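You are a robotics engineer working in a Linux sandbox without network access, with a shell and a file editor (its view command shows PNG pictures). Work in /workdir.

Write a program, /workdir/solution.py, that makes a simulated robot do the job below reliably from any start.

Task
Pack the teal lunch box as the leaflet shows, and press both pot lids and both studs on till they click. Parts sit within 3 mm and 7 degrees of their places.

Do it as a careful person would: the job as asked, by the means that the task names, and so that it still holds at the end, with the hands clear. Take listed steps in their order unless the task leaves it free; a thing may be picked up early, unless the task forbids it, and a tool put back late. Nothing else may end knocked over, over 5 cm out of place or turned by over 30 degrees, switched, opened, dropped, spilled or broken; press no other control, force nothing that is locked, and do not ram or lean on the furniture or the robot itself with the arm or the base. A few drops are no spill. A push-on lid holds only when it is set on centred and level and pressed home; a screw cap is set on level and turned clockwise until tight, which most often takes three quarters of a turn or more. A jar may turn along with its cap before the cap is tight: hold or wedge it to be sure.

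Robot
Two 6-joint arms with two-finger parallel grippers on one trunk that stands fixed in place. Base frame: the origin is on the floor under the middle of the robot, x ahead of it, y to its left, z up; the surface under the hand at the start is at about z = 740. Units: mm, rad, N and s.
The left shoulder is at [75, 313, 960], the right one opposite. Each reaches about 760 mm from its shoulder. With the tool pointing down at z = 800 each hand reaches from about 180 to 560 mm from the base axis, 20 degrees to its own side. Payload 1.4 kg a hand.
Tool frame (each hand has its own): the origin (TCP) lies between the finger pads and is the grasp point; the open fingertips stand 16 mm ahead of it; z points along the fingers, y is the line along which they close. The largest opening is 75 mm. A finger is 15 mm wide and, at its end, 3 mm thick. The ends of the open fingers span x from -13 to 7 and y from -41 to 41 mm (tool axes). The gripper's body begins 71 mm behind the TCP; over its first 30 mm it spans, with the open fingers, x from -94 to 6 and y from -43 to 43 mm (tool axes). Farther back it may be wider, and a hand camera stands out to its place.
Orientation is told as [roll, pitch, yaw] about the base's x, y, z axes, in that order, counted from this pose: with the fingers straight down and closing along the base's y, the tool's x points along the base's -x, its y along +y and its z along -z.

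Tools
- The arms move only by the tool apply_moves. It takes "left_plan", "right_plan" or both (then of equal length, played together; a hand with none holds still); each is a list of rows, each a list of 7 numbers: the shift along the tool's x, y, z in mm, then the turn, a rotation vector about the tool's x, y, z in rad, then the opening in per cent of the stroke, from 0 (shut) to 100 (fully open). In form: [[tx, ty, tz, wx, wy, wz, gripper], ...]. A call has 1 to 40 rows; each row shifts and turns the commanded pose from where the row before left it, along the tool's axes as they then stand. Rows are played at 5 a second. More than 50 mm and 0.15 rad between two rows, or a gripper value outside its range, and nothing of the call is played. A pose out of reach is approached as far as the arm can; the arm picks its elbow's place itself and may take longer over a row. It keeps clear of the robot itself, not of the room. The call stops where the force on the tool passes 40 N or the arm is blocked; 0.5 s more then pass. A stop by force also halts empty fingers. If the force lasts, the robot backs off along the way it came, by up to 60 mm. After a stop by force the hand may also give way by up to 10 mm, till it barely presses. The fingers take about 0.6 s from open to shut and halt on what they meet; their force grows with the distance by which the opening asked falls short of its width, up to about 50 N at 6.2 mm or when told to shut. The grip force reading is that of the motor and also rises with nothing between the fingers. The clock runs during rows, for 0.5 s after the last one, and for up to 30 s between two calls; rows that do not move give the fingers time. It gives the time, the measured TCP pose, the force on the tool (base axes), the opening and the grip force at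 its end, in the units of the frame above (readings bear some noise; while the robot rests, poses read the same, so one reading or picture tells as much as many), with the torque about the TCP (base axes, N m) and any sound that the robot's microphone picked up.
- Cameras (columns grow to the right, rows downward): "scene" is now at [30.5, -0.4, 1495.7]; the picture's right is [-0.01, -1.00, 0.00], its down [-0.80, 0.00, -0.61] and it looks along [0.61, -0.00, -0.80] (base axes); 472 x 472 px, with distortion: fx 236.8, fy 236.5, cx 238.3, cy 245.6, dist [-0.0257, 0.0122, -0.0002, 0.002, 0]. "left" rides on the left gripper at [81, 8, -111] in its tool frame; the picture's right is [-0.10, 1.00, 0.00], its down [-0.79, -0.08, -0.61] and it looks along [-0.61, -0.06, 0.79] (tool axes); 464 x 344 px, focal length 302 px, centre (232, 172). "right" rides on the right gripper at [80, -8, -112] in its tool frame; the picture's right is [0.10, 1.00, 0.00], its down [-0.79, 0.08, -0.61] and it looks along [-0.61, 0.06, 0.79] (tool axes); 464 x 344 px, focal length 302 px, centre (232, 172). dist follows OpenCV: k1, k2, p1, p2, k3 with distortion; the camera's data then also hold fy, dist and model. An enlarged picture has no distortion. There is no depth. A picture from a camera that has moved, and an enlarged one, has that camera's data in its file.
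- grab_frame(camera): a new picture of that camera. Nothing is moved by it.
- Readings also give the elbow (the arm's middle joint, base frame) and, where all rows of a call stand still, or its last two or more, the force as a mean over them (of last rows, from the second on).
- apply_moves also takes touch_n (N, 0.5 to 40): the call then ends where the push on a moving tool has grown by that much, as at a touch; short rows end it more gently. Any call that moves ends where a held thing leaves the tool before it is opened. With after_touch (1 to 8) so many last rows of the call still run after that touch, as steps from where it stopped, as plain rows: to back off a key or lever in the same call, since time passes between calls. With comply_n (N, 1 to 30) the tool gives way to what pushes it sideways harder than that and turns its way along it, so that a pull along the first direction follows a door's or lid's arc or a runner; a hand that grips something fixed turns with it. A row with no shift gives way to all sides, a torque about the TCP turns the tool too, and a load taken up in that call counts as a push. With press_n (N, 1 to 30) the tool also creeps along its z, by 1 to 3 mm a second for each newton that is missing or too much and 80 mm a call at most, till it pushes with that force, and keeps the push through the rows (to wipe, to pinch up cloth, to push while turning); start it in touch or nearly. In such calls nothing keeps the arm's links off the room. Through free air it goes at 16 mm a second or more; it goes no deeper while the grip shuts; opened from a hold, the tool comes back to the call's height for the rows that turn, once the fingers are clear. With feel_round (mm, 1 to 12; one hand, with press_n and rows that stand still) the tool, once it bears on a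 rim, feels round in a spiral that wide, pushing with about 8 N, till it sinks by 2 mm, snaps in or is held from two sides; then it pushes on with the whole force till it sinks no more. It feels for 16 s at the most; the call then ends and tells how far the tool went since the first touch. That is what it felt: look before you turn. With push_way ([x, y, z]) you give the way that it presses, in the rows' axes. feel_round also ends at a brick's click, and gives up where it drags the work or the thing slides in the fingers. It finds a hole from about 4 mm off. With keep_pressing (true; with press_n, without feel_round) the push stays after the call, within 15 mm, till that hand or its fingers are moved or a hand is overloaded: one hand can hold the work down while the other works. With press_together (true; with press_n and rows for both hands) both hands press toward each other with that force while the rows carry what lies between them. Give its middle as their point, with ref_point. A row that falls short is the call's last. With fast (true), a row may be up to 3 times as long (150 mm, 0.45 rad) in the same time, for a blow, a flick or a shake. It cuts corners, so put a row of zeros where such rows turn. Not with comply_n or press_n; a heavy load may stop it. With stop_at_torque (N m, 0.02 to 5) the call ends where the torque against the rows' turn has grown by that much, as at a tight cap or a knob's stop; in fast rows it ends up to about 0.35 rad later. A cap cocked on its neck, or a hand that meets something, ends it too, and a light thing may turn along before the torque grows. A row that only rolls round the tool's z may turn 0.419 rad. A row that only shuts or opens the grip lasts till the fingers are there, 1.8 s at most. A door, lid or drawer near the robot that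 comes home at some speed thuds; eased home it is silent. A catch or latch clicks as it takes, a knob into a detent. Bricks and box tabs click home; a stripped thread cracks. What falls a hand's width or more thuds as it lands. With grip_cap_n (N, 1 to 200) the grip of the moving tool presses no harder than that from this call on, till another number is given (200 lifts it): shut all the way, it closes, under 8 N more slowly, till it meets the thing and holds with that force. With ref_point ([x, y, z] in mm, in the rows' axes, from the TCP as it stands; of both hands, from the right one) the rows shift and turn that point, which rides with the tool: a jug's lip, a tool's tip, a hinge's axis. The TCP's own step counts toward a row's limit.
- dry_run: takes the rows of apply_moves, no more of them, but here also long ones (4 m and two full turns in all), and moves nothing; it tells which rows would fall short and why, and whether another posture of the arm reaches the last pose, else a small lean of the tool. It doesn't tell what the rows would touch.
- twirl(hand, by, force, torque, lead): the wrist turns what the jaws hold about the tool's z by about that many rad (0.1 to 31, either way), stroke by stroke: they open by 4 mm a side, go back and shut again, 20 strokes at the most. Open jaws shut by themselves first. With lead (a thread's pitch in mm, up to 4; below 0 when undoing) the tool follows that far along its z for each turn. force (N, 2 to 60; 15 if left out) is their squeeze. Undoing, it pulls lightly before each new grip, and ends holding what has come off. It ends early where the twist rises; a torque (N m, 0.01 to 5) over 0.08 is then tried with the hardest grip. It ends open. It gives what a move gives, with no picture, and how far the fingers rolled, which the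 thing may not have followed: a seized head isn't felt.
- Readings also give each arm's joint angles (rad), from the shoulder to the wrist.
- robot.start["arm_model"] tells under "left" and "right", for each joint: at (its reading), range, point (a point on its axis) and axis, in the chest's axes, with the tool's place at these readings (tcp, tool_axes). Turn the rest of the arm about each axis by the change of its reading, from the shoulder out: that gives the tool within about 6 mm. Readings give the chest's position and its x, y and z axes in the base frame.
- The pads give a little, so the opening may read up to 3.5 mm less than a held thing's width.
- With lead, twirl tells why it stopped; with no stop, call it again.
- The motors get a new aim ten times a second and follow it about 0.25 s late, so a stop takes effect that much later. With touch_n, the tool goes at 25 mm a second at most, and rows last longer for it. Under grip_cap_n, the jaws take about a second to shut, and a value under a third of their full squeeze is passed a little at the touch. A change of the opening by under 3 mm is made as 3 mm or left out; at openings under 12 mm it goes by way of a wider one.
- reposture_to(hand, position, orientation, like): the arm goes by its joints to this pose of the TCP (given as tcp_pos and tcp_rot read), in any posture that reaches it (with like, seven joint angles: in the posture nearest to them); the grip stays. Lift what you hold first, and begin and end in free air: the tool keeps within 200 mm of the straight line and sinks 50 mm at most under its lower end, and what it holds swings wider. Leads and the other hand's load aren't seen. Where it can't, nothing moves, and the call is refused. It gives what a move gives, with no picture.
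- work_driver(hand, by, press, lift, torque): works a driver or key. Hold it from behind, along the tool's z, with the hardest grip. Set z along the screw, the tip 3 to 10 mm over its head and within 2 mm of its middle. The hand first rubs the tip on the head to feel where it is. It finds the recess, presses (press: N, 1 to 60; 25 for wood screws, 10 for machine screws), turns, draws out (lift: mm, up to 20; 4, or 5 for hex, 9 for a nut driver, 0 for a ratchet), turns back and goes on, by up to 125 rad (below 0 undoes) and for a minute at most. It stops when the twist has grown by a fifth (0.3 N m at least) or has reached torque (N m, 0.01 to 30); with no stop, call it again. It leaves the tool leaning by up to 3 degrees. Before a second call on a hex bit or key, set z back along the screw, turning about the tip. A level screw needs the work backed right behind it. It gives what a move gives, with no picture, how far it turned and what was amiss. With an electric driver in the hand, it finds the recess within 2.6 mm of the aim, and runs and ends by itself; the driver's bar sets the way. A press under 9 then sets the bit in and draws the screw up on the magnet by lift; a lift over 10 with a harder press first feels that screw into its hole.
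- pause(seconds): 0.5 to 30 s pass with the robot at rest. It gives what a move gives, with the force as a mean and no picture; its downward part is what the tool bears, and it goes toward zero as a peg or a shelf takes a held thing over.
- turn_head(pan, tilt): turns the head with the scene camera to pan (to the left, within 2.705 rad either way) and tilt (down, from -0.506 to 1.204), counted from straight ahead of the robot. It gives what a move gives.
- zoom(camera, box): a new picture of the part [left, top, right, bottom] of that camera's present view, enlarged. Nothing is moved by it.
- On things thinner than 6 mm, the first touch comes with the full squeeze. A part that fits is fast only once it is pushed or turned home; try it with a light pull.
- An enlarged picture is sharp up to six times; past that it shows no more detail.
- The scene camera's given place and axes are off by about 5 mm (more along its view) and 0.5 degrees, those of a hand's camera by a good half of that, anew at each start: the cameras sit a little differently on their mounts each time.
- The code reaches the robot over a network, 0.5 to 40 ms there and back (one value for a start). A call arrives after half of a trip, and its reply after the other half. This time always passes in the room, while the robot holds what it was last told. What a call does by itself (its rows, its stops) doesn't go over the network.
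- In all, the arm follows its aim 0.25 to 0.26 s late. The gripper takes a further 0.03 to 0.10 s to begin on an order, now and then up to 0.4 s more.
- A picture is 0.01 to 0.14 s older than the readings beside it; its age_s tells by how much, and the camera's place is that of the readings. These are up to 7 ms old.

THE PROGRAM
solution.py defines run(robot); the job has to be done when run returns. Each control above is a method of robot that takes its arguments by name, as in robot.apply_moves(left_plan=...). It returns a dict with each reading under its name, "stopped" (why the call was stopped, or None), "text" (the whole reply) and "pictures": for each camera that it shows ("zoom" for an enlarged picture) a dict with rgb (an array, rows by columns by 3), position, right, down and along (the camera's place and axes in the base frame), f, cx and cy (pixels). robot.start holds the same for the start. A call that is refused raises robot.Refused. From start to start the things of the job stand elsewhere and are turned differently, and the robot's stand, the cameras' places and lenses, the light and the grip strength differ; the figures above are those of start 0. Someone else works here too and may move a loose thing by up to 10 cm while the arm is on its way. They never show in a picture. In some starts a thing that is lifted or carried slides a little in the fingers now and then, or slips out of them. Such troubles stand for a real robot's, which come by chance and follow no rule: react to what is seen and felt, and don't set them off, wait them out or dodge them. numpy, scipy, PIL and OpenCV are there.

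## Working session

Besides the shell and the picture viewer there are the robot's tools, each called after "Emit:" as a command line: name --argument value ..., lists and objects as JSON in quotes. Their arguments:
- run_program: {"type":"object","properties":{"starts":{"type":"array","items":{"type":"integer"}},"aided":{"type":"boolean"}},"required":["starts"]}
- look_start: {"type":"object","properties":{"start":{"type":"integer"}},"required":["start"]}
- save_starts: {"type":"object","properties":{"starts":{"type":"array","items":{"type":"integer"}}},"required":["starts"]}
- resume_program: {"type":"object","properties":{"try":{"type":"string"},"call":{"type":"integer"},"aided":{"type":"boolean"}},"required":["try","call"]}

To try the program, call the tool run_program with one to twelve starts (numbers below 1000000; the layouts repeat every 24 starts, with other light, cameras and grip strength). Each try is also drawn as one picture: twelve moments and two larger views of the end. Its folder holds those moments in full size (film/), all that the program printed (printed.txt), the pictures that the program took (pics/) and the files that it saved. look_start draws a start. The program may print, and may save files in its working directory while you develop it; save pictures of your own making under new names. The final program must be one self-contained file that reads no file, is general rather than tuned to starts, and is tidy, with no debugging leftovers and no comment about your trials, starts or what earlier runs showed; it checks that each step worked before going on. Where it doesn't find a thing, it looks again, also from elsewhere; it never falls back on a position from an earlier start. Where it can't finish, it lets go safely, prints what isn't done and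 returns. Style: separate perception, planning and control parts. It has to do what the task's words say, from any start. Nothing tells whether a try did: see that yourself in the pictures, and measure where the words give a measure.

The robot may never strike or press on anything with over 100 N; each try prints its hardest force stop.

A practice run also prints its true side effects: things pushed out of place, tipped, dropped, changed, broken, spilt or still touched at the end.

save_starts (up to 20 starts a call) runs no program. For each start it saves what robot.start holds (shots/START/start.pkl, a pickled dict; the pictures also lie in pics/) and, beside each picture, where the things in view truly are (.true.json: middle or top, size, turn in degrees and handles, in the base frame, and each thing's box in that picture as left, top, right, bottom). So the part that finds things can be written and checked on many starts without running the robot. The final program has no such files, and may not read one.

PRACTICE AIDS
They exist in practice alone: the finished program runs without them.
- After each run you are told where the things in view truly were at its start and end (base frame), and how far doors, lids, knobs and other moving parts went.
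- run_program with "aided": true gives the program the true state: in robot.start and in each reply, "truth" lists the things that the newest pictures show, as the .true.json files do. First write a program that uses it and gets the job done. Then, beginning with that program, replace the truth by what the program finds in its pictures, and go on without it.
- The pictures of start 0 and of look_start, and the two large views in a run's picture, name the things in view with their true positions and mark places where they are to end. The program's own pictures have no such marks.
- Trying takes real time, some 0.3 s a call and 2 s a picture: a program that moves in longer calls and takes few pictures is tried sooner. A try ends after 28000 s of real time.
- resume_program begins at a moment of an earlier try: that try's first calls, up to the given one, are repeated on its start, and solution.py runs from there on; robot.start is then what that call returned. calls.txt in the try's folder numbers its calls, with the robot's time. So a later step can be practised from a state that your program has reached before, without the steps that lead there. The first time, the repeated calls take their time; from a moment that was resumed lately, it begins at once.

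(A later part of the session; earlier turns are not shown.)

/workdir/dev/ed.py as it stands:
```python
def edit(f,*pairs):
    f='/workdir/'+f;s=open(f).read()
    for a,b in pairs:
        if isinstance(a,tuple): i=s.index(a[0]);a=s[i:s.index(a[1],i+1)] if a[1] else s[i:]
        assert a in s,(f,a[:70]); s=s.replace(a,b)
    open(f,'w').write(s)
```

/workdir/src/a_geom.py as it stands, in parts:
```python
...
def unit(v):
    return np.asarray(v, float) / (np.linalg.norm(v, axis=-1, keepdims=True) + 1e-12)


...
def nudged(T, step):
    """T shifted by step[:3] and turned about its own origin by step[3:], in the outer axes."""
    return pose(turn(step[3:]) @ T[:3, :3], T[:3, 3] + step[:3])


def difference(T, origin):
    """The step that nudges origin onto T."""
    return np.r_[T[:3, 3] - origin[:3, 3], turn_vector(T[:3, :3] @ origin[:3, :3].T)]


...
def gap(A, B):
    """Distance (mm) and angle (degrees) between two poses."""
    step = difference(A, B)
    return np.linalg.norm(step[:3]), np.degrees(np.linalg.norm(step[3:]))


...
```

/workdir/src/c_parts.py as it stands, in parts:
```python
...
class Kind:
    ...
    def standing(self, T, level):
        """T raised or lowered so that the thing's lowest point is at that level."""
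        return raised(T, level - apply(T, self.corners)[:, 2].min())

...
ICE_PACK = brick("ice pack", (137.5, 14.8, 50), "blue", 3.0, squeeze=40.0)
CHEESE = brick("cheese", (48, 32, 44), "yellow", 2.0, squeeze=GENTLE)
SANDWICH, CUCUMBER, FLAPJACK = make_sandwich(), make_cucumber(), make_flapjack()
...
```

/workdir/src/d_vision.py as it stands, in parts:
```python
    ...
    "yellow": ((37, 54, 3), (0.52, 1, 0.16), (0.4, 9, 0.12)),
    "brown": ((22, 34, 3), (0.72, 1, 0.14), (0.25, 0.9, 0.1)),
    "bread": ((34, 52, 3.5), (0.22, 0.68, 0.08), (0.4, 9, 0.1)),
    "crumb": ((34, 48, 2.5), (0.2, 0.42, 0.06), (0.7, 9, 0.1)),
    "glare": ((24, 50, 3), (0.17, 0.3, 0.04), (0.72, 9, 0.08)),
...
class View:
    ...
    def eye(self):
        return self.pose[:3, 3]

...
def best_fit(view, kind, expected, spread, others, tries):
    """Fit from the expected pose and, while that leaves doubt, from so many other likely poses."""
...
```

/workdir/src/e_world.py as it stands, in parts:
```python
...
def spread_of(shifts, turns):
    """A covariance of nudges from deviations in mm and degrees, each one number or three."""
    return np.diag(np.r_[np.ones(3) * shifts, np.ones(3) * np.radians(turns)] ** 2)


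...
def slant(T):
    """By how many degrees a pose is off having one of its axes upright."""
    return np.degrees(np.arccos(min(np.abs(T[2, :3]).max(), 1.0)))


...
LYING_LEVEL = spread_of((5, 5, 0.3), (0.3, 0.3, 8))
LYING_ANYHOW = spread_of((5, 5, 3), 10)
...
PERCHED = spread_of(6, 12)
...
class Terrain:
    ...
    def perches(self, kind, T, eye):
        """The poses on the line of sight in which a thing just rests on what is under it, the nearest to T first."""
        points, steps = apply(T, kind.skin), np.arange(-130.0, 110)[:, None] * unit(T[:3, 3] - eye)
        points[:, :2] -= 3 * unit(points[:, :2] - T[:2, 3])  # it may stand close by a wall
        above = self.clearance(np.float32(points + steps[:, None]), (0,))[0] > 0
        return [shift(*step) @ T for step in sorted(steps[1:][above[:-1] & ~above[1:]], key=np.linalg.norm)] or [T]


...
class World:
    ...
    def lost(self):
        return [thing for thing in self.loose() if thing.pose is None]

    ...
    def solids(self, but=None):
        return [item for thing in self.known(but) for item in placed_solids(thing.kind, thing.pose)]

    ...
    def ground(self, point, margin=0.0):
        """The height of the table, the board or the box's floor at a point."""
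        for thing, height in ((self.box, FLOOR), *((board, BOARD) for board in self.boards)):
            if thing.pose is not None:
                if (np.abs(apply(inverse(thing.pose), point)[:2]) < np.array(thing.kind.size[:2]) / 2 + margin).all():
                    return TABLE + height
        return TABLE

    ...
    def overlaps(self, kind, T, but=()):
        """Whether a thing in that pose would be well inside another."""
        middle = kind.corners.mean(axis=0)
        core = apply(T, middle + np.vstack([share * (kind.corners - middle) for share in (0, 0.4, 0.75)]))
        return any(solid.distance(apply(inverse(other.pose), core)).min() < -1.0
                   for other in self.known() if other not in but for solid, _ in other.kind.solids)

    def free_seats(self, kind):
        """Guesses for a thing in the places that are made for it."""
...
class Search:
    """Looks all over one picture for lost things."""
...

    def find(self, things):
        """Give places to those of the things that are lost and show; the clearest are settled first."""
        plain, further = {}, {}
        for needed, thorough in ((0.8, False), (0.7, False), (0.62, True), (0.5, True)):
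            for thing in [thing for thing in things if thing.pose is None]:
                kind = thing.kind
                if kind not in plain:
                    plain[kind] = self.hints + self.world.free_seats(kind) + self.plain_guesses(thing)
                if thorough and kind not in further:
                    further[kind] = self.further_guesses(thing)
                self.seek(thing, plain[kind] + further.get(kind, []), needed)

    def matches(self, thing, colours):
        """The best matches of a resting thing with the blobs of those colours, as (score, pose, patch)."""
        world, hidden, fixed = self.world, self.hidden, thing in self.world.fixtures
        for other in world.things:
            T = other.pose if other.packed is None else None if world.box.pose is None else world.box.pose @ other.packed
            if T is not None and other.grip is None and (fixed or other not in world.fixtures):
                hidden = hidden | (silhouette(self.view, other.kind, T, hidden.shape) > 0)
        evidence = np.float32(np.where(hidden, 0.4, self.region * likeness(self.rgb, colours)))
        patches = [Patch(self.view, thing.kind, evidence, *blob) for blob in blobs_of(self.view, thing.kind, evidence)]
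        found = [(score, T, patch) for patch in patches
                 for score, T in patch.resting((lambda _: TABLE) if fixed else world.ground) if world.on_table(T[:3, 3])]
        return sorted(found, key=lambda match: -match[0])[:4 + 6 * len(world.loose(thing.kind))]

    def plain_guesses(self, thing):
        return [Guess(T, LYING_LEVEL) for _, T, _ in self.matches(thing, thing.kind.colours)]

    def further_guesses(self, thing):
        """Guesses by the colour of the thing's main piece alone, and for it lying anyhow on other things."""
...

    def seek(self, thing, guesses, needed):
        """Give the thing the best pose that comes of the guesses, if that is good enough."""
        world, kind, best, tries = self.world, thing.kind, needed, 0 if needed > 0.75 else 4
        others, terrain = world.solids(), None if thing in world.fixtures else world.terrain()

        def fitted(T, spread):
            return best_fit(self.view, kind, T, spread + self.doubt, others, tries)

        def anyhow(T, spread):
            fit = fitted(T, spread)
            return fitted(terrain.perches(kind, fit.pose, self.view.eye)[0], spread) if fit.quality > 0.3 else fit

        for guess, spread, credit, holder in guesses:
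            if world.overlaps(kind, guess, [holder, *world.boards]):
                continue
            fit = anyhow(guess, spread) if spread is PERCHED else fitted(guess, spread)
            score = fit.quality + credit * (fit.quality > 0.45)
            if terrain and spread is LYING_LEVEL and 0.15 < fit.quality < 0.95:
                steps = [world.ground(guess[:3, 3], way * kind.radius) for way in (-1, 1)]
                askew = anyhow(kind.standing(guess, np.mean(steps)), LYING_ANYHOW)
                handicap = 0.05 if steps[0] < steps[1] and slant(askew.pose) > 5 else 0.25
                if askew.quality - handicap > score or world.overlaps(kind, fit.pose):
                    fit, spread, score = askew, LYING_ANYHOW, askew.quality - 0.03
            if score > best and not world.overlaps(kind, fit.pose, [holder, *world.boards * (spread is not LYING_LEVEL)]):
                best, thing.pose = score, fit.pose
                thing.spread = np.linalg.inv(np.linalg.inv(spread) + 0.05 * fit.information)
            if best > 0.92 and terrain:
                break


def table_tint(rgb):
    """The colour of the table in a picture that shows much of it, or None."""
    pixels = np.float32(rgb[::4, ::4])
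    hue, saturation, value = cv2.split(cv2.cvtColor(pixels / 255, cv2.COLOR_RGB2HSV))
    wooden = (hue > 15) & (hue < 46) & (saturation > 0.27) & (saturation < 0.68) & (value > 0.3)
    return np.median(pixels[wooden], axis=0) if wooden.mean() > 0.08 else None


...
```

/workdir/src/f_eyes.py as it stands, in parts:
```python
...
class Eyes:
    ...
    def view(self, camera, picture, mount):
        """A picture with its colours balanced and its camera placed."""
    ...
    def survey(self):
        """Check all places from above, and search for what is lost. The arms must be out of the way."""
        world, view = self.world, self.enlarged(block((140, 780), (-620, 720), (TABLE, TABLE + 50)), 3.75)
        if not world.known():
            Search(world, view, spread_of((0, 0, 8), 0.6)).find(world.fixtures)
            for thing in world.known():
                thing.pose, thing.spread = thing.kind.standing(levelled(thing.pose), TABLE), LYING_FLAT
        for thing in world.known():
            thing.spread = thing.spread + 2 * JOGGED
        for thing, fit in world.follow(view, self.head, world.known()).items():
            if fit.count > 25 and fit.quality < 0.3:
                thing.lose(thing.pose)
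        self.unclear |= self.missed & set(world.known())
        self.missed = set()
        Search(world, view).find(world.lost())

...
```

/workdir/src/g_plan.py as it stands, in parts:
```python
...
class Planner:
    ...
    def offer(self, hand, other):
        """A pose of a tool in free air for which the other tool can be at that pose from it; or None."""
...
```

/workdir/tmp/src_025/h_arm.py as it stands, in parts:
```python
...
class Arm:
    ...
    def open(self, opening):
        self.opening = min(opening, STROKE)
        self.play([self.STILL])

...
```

View /workdir/tmp/a.png

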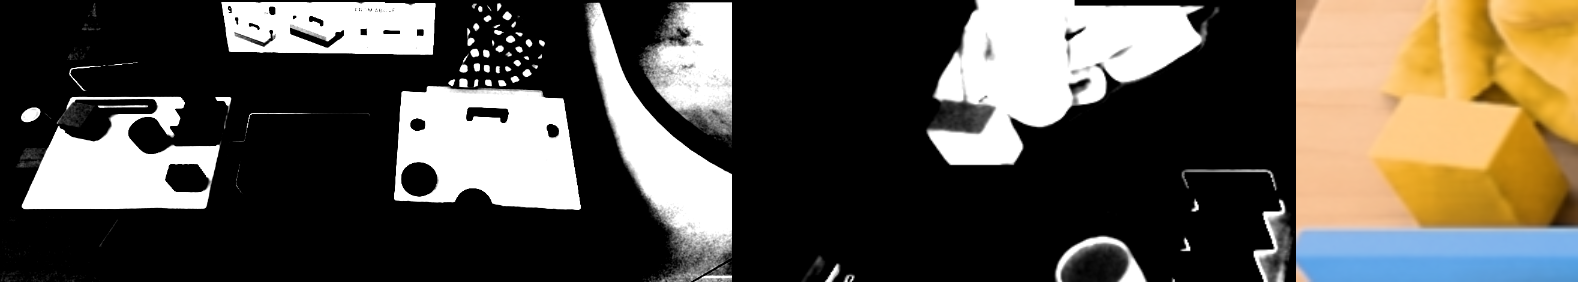

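```bash
cd /workdir && export OMP_NUM_THREADS=1 && python3 - <<'E'
exec(open('dev/ed.py').read())
edit('src/d_vision.py',('''    "brown":''','''    "butter": ((34, 54, 2.5), (0.42, 0.6, 0.06), (0.9, 9, 0.08)),
    "brown":'''),('"crumb": ((34, 48, 2.5)','"crumb": ((34, 52, 2.5)'))
edit('src/c_parts.py',('(48, 32, 44), "yellow"','(48, 32, 44), "yellow butter"'))
edit('src/f_eyes.py',('''            Search(world, view, spread_of((0, 0, 8), 0.6)).find(world.fixtures)
''','''            for thing in world.fixtures:  # one by one, as the bare board's outline also fits the other
                Search(world, view, spread_of((0, 0, 10), 0.6)).find([thing])
'''))
edit('src/e_world.py',
 (('    def find(self, things):','    def matches(self'),'''    def find(self, things):
        """Give places to those of the things that are lost and show; the clearest are settled first."""
        plain = {}
        for needed, tries, thorough in ((0.8, 0, False), (0.7, 4, False), (0.5, 4, True)):
            offers, further = {}, {}
            while lost := {thing.kind: thing for thing in reversed(things) if thing.pose is None}:
                for kind, thing in lost.items():
                    if kind not in plain:
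                        plain[kind] = self.hints + self.world.free_seats(kind) + self.plain_guesses(thing)
                    if kind not in further:
                        further[kind] = self.further_guesses(thing) if thorough else []
                    if kind not in offers:
                        offers[kind] = self.seek(thing, plain[kind] + further[kind], tries)
                thing = lost[max(offers, key=lambda kind: offers[kind][0])]
                if offers[thing.kind][0] < needed:
                    break
                _, thing.pose, thing.spread = offers[thing.kind]
                offers = {kind: offer for kind, offer in offers.items()
                          if gap(offer[1], thing.pose)[0] > kind.radius + thing.kind.radius}

'''),
 (('    def seek(self, thing, guesses, needed):','def table_tint'),'''    def seek(self, thing, guesses, tries):
        """The best that comes of the guesses, as its score, pose and spread."""
        world, kind, best = self.world, thing.kind, (0.0, np.eye(4), None)
        others, terrain = world.solids(), None if thing in world.fixtures else world.terrain()

        def fitted(T, spread):
            fit = best_fit(self.view, kind, T, spread + self.doubt, others, tries)
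            if fit.quality > 0.3 and (spread is PERCHED or spread is LYING_ANYHOW):
                step = difference(terrain.perches(kind, fit.pose, self.view.eye)[0], fit.pose)
                vagueness = unit(step) @ np.linalg.inv(np.linalg.inv(25 * spread) + 0.05 * fit.information) @ unit(step)
                fit.pose = nudged(fit.pose, step * vagueness / (vagueness + 9))
            return fit

        for guess, spread, credit, holder in guesses:
            if world.overlaps(kind, guess, [holder, *world.boards]):
                continue
            fit = fitted(guess, spread)
            score = fit.quality + credit * (fit.quality > 0.45)
            if terrain and spread is LYING_LEVEL and 0.15 < fit.quality < 0.95:
                steps = [world.ground(guess[:3, 3], way * kind.radius) for way in (-1, 1)]
                askew = fitted(kind.standing(guess, np.mean(steps)), LYING_ANYHOW)
                handicap = 0.05 if steps[0] < steps[1] and slant(askew.pose) > 5 else 0.25
                if askew.quality - handicap > score or world.overlaps(kind, fit.pose):
                    fit, spread, score = askew, LYING_ANYHOW, askew.quality - 0.03
            but = [holder, *world.boards * (spread is not LYING_LEVEL)]
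            if score > max(best[0], 0.3) and not world.overlaps(kind, fit.pose, but):
                best = score, fit.pose, np.linalg.inv(np.linalg.inv(spread) + 0.05 * fit.information)
            if best[0] > 0.92 and terrain:
                break
        return best


'''))
E
cd dev; (python3 sv2.py 026_start{48,49,50,51,52,53} 025_start33 025_start27 & python3 sv2.py 026_start{54,55,56,57,58,59} 025_start25:533 025_start25:806 025_start32:129 025_start32:517 025_start27:179; wait) | sort
```

```text
025_start25:533 1s redpotlid:[-5.  0.  6.] 2/0 stu1:[-4.  2.  0.] 0/0
025_start25:806 13s clelid:[-10.  -0.  13.] 6/7 div0:LOST stu1:[-5.  2.  0.] 0/0
025_start27 22s fla:[ 0. -0.  1.] 180/0
025_start27:179 19s san0:[-0.  2.  4.] 7/0
025_start32:129 4s 
025_start32:517 4s redpotlid:[-3. -1.  6.] 3/0
025_start33 22s fla:[ 1. -0.  1.] 180/0 san0:[2. 3. 5.] 24/12
026_start48 37s redpot:[-5. -7.  9.] 99/0
026_start49 15s 
026_start50 29s yelpotlid:[-0.  1.  1.] 6/16
026_start51 19s fla:[-1. -0.  1.] 180/0 san0:[-1.  2.  6.] 25/13
026_start52 21s 
026_start53 16s san1:[0. 3. 8.] 32/11
026_start54 26s yelpot:[-7. -6. 11.] 113/0
026_start55 15s redpot:[-5. -8. 11.] 112/0
026_start56 35s yelpot:[-1. -1.  3.] 173/0 stu1:[ 0. -0.  1.] 90/180
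026_start57 34s 
026_start58 14s 
026_start59 33s 
```

```bash
cd /workdir; ls; wc -c src/*
```

```text
build.py
dev
mont.py
pics
runs
shots
solution.py
src
start0
tmp
truth.py
   373 src/_head.py
  4923 src/a_geom.py
  3681 src/b_kin.py
 12671 src/c_parts.py
 19343 src/d_vision.py
 22366 src/e_world.py
  8907 src/f_eyes.py
 22134 src/g_plan.py
  7088 src/h_arm.py
 15613 src/i_job.py
117099 total
```

```bash
cd /workdir; cat src/e_world.py
```

```text
# ----------------------------------------------------------------------------------------------
# Perception: where the things and the cameras are
# ----------------------------------------------------------------------------------------------

def spread_of(shifts, turns):
    """A covariance of nudges from deviations in mm and degrees, each one number or three."""
    return np.diag(np.r_[np.ones(3) * shifts, np.ones(3) * np.radians(turns)] ** 2)


def lever(arm):
    """How a nudge about one point moves a pose that lies at arm from it."""
    A = np.eye(6)
    A[:3, 3:] = np.cross(arm, np.eye(3))
    return A


def slant(T):
    """By how many degrees a pose is off having one of its axes upright."""
    return np.degrees(np.arccos(min(np.abs(T[2, :3]).max(), 1.0)))


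def levelled(T):
    """T turned the least so that one of its axes is upright."""
    axis = T[:3, np.abs(T[2, :3]).argmax()]
    return pose(turn_onto(axis * np.sign(axis[2]), EZ) @ T[:3, :3], T[:3, 3])


LYING_FLAT = spread_of((5, 5, 0.05), (0.03, 0.03, 8))  # the box and the boards tell where the table's top is
LET_GO = spread_of((1.5, 1.5, 0.4), (0.6, 0.6, 2.5))
LYING_LEVEL = spread_of((5, 5, 0.3), (0.3, 0.3, 8))
LYING_ANYHOW = spread_of((5, 5, 3), 10)
OFFERED = spread_of(4, 2)
SEATED = spread_of((2, 2, 0.4), (3, 3, 2))
NEARLY_SEATED = spread_of(4, 5)
PERCHED = spread_of(6, 12)
JOGGED = spread_of((1, 1, 0.005), (0.003, 0.003, 0.7))  # what may happen to a thing between two looks


class Mount:
    """What is known of the errors in a camera's given place: their mean and their covariance."""

    def __init__(self, spread, state=np.zeros(6)):
        self.state, self.spread = self.untaught = state, spread
        self.given = np.eye(4)

    def forget(self):
        self.state, self.spread = self.untaught

    def camera(self, state):
        return nudged(self.given, state)

    def jacobian(self, state):
        here = self.camera(state)
        return np.array([difference(self.camera(state + 1e-5 * e), here) / 1e-5 for e in np.eye(len(state))]).T


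class ArmMount(Mount):
    """How an arm's true pose differs from its readings.

    The state has six numbers each for the joints' zeros, their give under load, the place of the arm's base,
    and a remainder at the tool that changes from place to place.
    """

    REMAINDER = spread_of(0.8, 0.25)

    def __init__(self, hand, eye):
        zeros, give = np.array([0.02, 0.02, 0.03, 0.06, 0.06, 0.06]), np.array([1e-4, 0.001, 0.003, 0.01, 0.015, 1e-4])
        super().__init__(block_diag(np.diag(zeros ** 2), np.diag(give ** 2), spread_of(10, 0.4), self.REMAINDER),
                         np.r_[0, 0.01, -0.03, 0, 0, 0, 0, 0, 0.008, 0.013, 0.048, np.zeros(13)])
        self.kinematics, self.eye, self.q = Kinematics(hand), eye, np.zeros(6)  # eye: the camera's pose on the tool
        self.eye_spread = spread_of(3.0, 0.3)

    def errors(self, state, q):
        return state[:6] + state[6:12] * self.kinematics.torques(q)

    def frame(self, state):
        return nudged(pose(p=self.kinematics.base), state[12:18]) @ pose(p=-self.kinematics.base)

    def tool(self, q, state=None):
        """The tool's true pose when the joints read q."""
        state = self.state if state is None else state
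        return nudged(self.frame(state) @ self.kinematics.chain(q + self.errors(state, q))[0], state[18:])

    def joints(self, T):
        """What the joints read when the tool is truly at T."""
        q = self.kinematics.joints(inverse(self.frame(self.state)) @ nudged(T, -self.state[18:]))
        return q - self.errors(self.state, q - self.errors(self.state, q))

    def reading(self, T):
        """The pose that the robot reports when the tool is truly at T, or as near to it as the joints allow."""
        return self.kinematics.chain(self.joints(T).clip(Kinematics.LOW + 0.02, Kinematics.HIGH - 0.02))[0]

    def ease(self, poses):
        q = self.kinematics.joints(inverse(self.frame(self.state)) @ poses)
        return np.minimum(self.kinematics.ease(q - self.errors(self.state, HOME)), self.kinematics.ease(q) + 0.4)

    def camera(self, state):
        return self.tool(self.q, state) @ self.eye

    def jacobian(self, state):
        T, points, axes = self.kinematics.chain(self.q + self.errors(state, self.q))
        eye = apply(T, self.eye[:3, 3])
        joints = np.c_[np.cross(axes, eye - points), axes].T
        return np.hstack([joints, joints * self.kinematics.torques(self.q),
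                          lever(eye - self.kinematics.base), lever(eye - T[:3, 3])])

    def arrive(self, q):
        """Take a new posture; the farther it is from the last, the less of the remainder holds."""
        distance, angle = gap(self.tool(q), self.tool(self.q))
        kept = np.exp(-(distance / 150) ** 2 - (angle / 30) ** 2 - 0.005)
        fade = np.r_[np.ones(18), np.full(6, kept)]
        self.q, self.state, self.spread = q, self.state * fade, self.spread * np.outer(fade, fade)
        self.spread[18:, 18:] += (1 - kept ** 2) * self.REMAINDER


@dataclass(eq=False)
class Thing:
    kind: Kind
    pose: np.ndarray = None  # None while its place is not known
    spread: np.ndarray = None  # of its pose; while it is held, of its grip about the pads
    packed: np.ndarray = None  # its pose in the box, once it counts as a part of that
    grip: np.ndarray = None  # its pose in the tool, while it is held
    width: float = 0.0  # between the fingers
    clicked: bool = False  # heard to snap home
    spot: np.ndarray = None  # on the table, where it was lost

    def __str__(self):
        return self.kind.name

    def lose(self, near):
        self.spot, self.pose, self.grip = np.r_[near[:2, 3], TABLE + 15], None, None


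class Guess(NamedTuple):
    pose: np.ndarray
    spread: np.ndarray
    credit: float = 0.0  # how much worse it may fit than a pose that nothing speaks for
    holder: Thing = None  # what it would sit in


class Terrain:
    """The height of convex pieces over the table, on three maps with ever wider margins."""

    MARGINS, CORNER, SHAPE = (0, 3, 8), np.float32([-60, -850]), (1000, 1700)

    def __init__(self, pieces=()):
        self.maps = np.full((len(self.MARGINS), *self.SHAPE), TABLE, np.float32)
        for corners in sorted(pieces, key=lambda piece: piece[:, 2].max()):
            hull, top = cv2.convexHull(np.int32((corners[:, :2] - self.CORNER)[:, ::-1] * 8)), corners[:, 2].max()
            for heights, margin in zip(self.maps, self.MARGINS):
                cv2.fillConvexPoly(heights, hull, float(top), shift=3)
                cv2.polylines(heights, [hull], True, float(top), max(2 * margin - 1, 1), shift=3)

    def clearance(self, points, maps=(-1,)):
        """How far each set of points is above each of those maps."""
        rows, columns = (np.clip(np.int32(points[..., k] - self.CORNER[k] + 0.5), 0, self.SHAPE[k] - 1) for k in (0, 1))
        cells = rows * self.SHAPE[1] + columns
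        return [(points[..., 2] - self.maps[k].take(cells)).min(axis=-1) for k in maps]

    def perches(self, kind, T, eye):
        """The poses on the line of sight in which a thing just rests on what is under it, the nearest to T first."""
        points, steps = apply(T, kind.skin), np.arange(-130.0, 110)[:, None] * unit(T[:3, 3] - eye)
        points[:, :2] -= 3 * unit(points[:, :2] - T[:2, 3])  # it may stand close by a wall
        above = self.clearance(np.float32(points + steps[:, None]), (0,))[0] > 0
        return [shift(*step) @ T for step in sorted(steps[1:][above[:-1] & ~above[1:]], key=np.linalg.norm)] or [T]


@dataclass(eq=False)
class Sighting:
    thing: Thing
    fit: Fit
    camera: np.ndarray  # the camera's pose that the fit took for granted


def reconcile(mount, sightings):
    """The mount's state and spread, and the pose and spread of each sighted thing, that agree best."""
    state, stiffness = mount.state, np.linalg.inv(mount.spread)
    priors = [s.thing.spread + JOGGED for s in sightings]
    for last in (False, False, True):
        camera, J = mount.camera(state), mount.jacobian(state)
        normal, slope, terms = stiffness.copy(), stiffness @ (state - mount.state), []
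        for s, prior in zip(sightings, priors):
            seen = camera @ inverse(s.camera) @ s.fit.pose
            ray = seen[:3, 3] - camera[:3, 3]
            slack = prior + spread_of(0.15, 0.15) + np.outer(*[np.r_[0.003 * ray, 0, 0, 0]] * 2)
            gain = np.linalg.inv(np.eye(6) + s.fit.information @ slack)
            B, W = lever(ray) @ J, gain @ s.fit.information
            force = W @ difference(seen, s.thing.pose) + gain @ s.fit.pull
            normal, slope = normal + B.T @ W @ B, slope + B.T @ force
            terms.append((B, W, force, slack))
        spread = np.linalg.inv(normal)
        step = -spread @ slope
        state, places = state + step, []
        for k, (B, W, force, slack) in enumerate(terms):
            prior, force = priors[k], force + W @ B @ step
            carried = prior @ W @ B
            places.append((nudged(sightings[k].thing.pose, prior @ force),
                           prior - prior @ W @ prior + carried @ spread @ carried.T))
            if force @ slack @ force > 30 and not last:  # too far off to be an error of measurement: it has moved
                priors[k] = prior + LYING_FLAT
    return state, spread, places


class World:
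    """All things of the job, and the means to find them in a picture and to follow them."""

    COUNTS = ((BOX, 1), (FOOD_BOARD, 1), (LID_BOARD, 1), (CLEAR_LID, 1), (ICE_PACK, 1), (DIVIDER, 3),
              (RED_POT, 1), (YELLOW_POT, 1), (RED_LID, 1), (YELLOW_LID, 1), (FLAPJACK, 1), (CUCUMBER, 1),
              (SANDWICH, 2), (CHEESE, 1), (STUD, 2))

    def __init__(self):
        self.things = [Thing(kind) for kind, count in self.COUNTS for _ in range(count)]
        self.box, self.boards, self.fixtures = self.things[0], self.things[1:3], self.things[:3]

    def loose(self, kind=None):
        """The things, or those of a kind, that are neither packed nor held."""
        return [thing for thing in self.things
                if thing.packed is None and thing.grip is None and kind in (None, thing.kind)]

    def known(self, but=None):
        return [thing for thing in self.loose() if thing.pose is not None and thing is not but]

    def lost(self):
        return [thing for thing in self.loose() if thing.pose is None]

    def forget(self):
        for thing in self.things:
            thing.pose = None

    def pack(self, thing):
        """From now on the thing is seen and avoided as a part of the box."""
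        thing.packed = inverse(self.box.pose) @ thing.pose
        self.assemble()

    def unpack(self, thing):
        thing.pose, thing.spread, thing.packed = self.box.pose @ thing.packed, LET_GO, None
        self.assemble()

    def assemble(self):
        self.box.kind = BOX.joined([(thing.kind, thing.packed) for thing in self.things if thing.packed is not None])

    def solids(self, but=None):
        return [item for thing in self.known(but) for item in placed_solids(thing.kind, thing.pose)]

    def terrain(self, but=None, more=()):
        return Terrain([*(apply(T, solid.corners) for T, solid, _ in self.solids(but)), *more])

    @property
    def middle(self):
        """The point of the table that lies midway between the boards, as far as that is known."""
        places = [thing.pose[:2, 3] + offset for thing, offset in zip(self.fixtures, ((25, 0), (0, -315), (0, 315)))
                  if thing.pose is not None]
        return np.r_[np.median(places, axis=0) if places else (510, 50), 0]

    def ground(self, point, margin=0.0):
        """The height of the table, the board or the box's floor at a point."""
        for thing, height in ((self.box, FLOOR), *((board, BOARD) for board in self.boards)):
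            if thing.pose is not None:
                if (np.abs(apply(inverse(thing.pose), point)[:2]) < np.array(thing.kind.size[:2]) / 2 + margin).all():
                    return TABLE + height
        return TABLE

    def follow(self, view, mount, things):
        """Refine the things' places and the camera's from a picture. Gives the fit of each thing."""
        sightings, fits, state, spread = [], {}, mount.state, mount.spread
        for thing in things:
            view.pose = mount.camera(state)
            A = lever(thing.pose[:3, 3] - view.eye) @ mount.jacobian(state)
            doubt = thing.spread + 4 * JOGGED + A @ spread @ A.T
            tries = int(np.clip(np.sqrt(np.trace(doubt[:3, :3])) - 3, 2, 40))
            others = self.solids(but=thing)
            fit = best_fit(view, thing.kind, thing.pose, doubt, others, tries)
            if fit.count > 50 and fit.quality < 0.6 and thing not in self.boards:
                pushed = best_fit(view, thing.kind, thing.pose, doubt + LYING_FLAT, others, 6)
                if pushed.sound and pushed.support > fit.support + 0.12 * fit.count:
                    fit, thing.spread = pushed, thing.spread + LYING_FLAT
            fits[thing] = fit
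            if fit.sound:
                sightings.append(Sighting(thing, fit, view.pose))
                state, spread, places = reconcile(mount, sightings)
        if sightings:
            mount.state, mount.spread = state, spread
            for sighting, place in zip(sightings, places):
                sighting.thing.pose, sighting.thing.spread = place
        view.pose = mount.camera(state)
        return fits

    def on_table(self, points, margin=0.0):
        half = 680 if self.box.pose is None else 600
        return (np.abs(points[..., 0] - 440) < 310 + margin) & (np.abs(points[..., 1] - self.middle[1]) < half + margin)

    def overlaps(self, kind, T, but=()):
        """Whether a thing in that pose would be well inside another."""
        middle = kind.corners.mean(axis=0)
        core = apply(T, middle + np.vstack([share * (kind.corners - middle) for share in (0, 0.4, 0.75)]))
        return any(solid.distance(apply(inverse(other.pose), core)).min() < -1.0
                   for other in self.known() if other not in but for solid, _ in other.kind.solids)

    def free_seats(self, kind):
        """Guesses for a thing in the places that are made for it."""
        found = [Guess(board.pose @ seat, SEATED, 0.25, board) for board in self.boards if board.pose is not None
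                 for meant, seat in board.kind.seats if meant is kind]
        packed = [thing.packed for thing in self.things if thing.packed is not None and thing.kind is kind]
        return found + [Guess(self.box.pose @ seat.place, NEARLY_SEATED, -0.1, self.box) for seat in LEAFLET
                        if seat.kind is kind and self.box.pose is not None
                        and all(gap(T, seat.place)[0] > 15 for T in packed)]


class Search:
    """Looks all over one picture for lost things."""

    TUMBLES = [pose(R) for R in Rotation.random(200, random_state=0).as_matrix()]

    def __init__(self, world, view, doubt=np.zeros((6, 6)), hints=()):
        self.world, self.view, self.doubt, self.hints = world, view, doubt, list(hints)
        size = view.rgb.shape[1::-1]
        spots = view.at_level(np.mgrid[3:size[0]:6, 3:size[1]:6].T, TABLE + 15)
        hidden = (first_met(view, view.screens, spots.reshape(-1, 3))[1] < 1).reshape(spots.shape[:2])
        self.region, self.hidden = (cv2.resize(np.float32(mask), size) > 0.5
                                    for mask in (world.on_table(spots, 40), hidden))
        self.rgb = cv2.GaussianBlur(view.rgb, (0, 0), 0.7)

    def find(self, things):
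        """Give places to those of the things that are lost and show; the clearest are settled first."""
        plain = {}
        for needed, tries, thorough in ((0.8, 0, False), (0.7, 4, False), (0.5, 4, True)):
            offers, further = {}, {}
            while lost := {thing.kind: thing for thing in reversed(things) if thing.pose is None}:
                for kind, thing in lost.items():
                    if kind not in plain:
                        plain[kind] = self.hints + self.world.free_seats(kind) + self.plain_guesses(thing)
                    if kind not in further:
                        further[kind] = self.further_guesses(thing) if thorough else []
                    if kind not in offers:
                        offers[kind] = self.seek(thing, plain[kind] + further[kind], tries)
                thing = lost[max(offers, key=lambda kind: offers[kind][0])]
                if offers[thing.kind][0] < needed:
                    break
                _, thing.pose, thing.spread = offers[thing.kind]
                offers = {kind: offer for kind, offer in offers.items()
                          if gap(offer[1], thing.pose)[0] > kind.radius + thing.kind.radius}

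    def matches(self, thing, colours):
        """The best matches of a resting thing with the blobs of those colours, as (score, pose, patch)."""
        world, hidden, fixed = self.world, self.hidden, thing in self.world.fixtures
        for other in world.things:
            T = other.pose if other.packed is None else None if world.box.pose is None else world.box.pose @ other.packed
            if T is not None and other.grip is None and (fixed or other not in world.fixtures):
                hidden = hidden | (silhouette(self.view, other.kind, T, hidden.shape) > 0)
        evidence = np.float32(np.where(hidden, 0.4, self.region * likeness(self.rgb, colours)))
        patches = [Patch(self.view, thing.kind, evidence, *blob) for blob in blobs_of(self.view, thing.kind, evidence)]
        found = [(score, T, patch) for patch in patches
                 for score, T in patch.resting((lambda _: TABLE) if fixed else world.ground) if world.on_table(T[:3, 3])]
        return sorted(found, key=lambda match: -match[0])[:4 + 6 * len(world.loose(thing.kind))]

    def plain_guesses(self, thing):
        return [Guess(T, LYING_LEVEL) for _, T, _ in self.matches(thing, thing.kind.colours)]

    def further_guesses(self, thing):
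        """Guesses by the colour of the thing's main piece alone, and for it lying anyhow on other things."""
        matches = self.matches(thing, thing.kind.outlines[0][1])
        found = [Guess(T, LYING_LEVEL) for _, T, _ in matches]
        if thing not in self.world.fixtures:
            matches = sorted(matches + self.matches(thing, thing.kind.colours), key=lambda match: -match[0])
            patches, terrain = list(dict.fromkeys(patch for *_, patch in matches))[:4], self.world.terrain()
            tumbled = [match for patch in patches for match in patch.best(self.TUMBLES, self.world.ground, 3)]
            for _, T, *_ in matches[:5] + sorted(tumbled, key=lambda match: -match[0])[:6]:
                found += [Guess(perch, PERCHED, -0.1) for perch in terrain.perches(thing.kind, T, self.view.eye)[:3]]
        return found

    def seek(self, thing, guesses, tries):
        """The best that comes of the guesses, as its score, pose and spread."""
        world, kind, best = self.world, thing.kind, (0.0, np.eye(4), None)
        others, terrain = world.solids(), None if thing in world.fixtures else world.terrain()

        def fitted(T, spread):
            fit = best_fit(self.view, kind, T, spread + self.doubt, others, tries)
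            if fit.quality > 0.3 and (spread is PERCHED or spread is LYING_ANYHOW):
                step = difference(terrain.perches(kind, fit.pose, self.view.eye)[0], fit.pose)
                vagueness = unit(step) @ np.linalg.inv(np.linalg.inv(25 * spread) + 0.05 * fit.information) @ unit(step)
                fit.pose = nudged(fit.pose, step * vagueness / (vagueness + 9))
            return fit

        for guess, spread, credit, holder in guesses:
            if world.overlaps(kind, guess, [holder, *world.boards]):
                continue
            fit = fitted(guess, spread)
            score = fit.quality + credit * (fit.quality > 0.45)
            if terrain and spread is LYING_LEVEL and 0.15 < fit.quality < 0.95:
                steps = [world.ground(guess[:3, 3], way * kind.radius) for way in (-1, 1)]
                askew = fitted(kind.standing(guess, np.mean(steps)), LYING_ANYHOW)
                handicap = 0.05 if steps[0] < steps[1] and slant(askew.pose) > 5 else 0.25
                if askew.quality - handicap > score or world.overlaps(kind, fit.pose):
                    fit, spread, score = askew, LYING_ANYHOW, askew.quality - 0.03
            but = [holder, *world.boards * (spread is not LYING_LEVEL)]
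            if score > max(best[0], 0.3) and not world.overlaps(kind, fit.pose, but):
                best = score, fit.pose, np.linalg.inv(np.linalg.inv(spread) + 0.05 * fit.information)
            if best[0] > 0.92 and terrain:
                break
        return best


def table_tint(rgb):
    """The colour of the table in a picture that shows much of it, or None."""
    pixels = np.float32(rgb[::4, ::4])
    hue, saturation, value = cv2.split(cv2.cvtColor(pixels / 255, cv2.COLOR_RGB2HSV))
    wooden = (hue > 15) & (hue < 46) & (saturation > 0.27) & (saturation < 0.68) & (value > 0.3)
    return np.median(pixels[wooden], axis=0) if wooden.mean() > 0.08 else None


def given_pose(picture):
    R = Rotation.from_matrix(np.array([picture["right"], picture["down"], picture["along"]]).T).as_matrix()
    return pose(R, picture["position"])


def stitch(tiles):
    """One picture from enlarged parts of a camera's view."""
    focal = tiles[0]["f"]
    low = np.min([-np.array([t["cx"], t["cy"]]) / t["f"] for t in tiles], axis=0) * focal
    high = np.max([(t["rgb"].shape[1::-1] - np.array([t["cx"], t["cy"]])) / t["f"] for t in tiles], axis=0) * focal
    size = tuple(np.int32(high - low))
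    total = np.zeros((size[1], size[0], 4), np.float32)
    for tile in tiles:
        scale, (rows, columns) = focal / tile["f"], tile["rgb"].shape[:2]
        weight = np.outer(*(np.minimum(np.arange(n), np.arange(n)[::-1]).clip(0.01, 30) for n in (rows, columns)))
        layer = np.float32(np.dstack([tile["rgb"], np.ones((rows, columns))]) * weight[..., None])
        M = np.c_[np.eye(2) * scale, (0.5 - np.array([tile["cx"], tile["cy"]])) * scale - low - 0.5]
        total += cv2.warpAffine(layer, M, size)
    return {**tiles[0], "rgb": total[..., :3] / (total[..., 3:] + 1e-9), "cx": -low[0], "cy": -low[1]}
```

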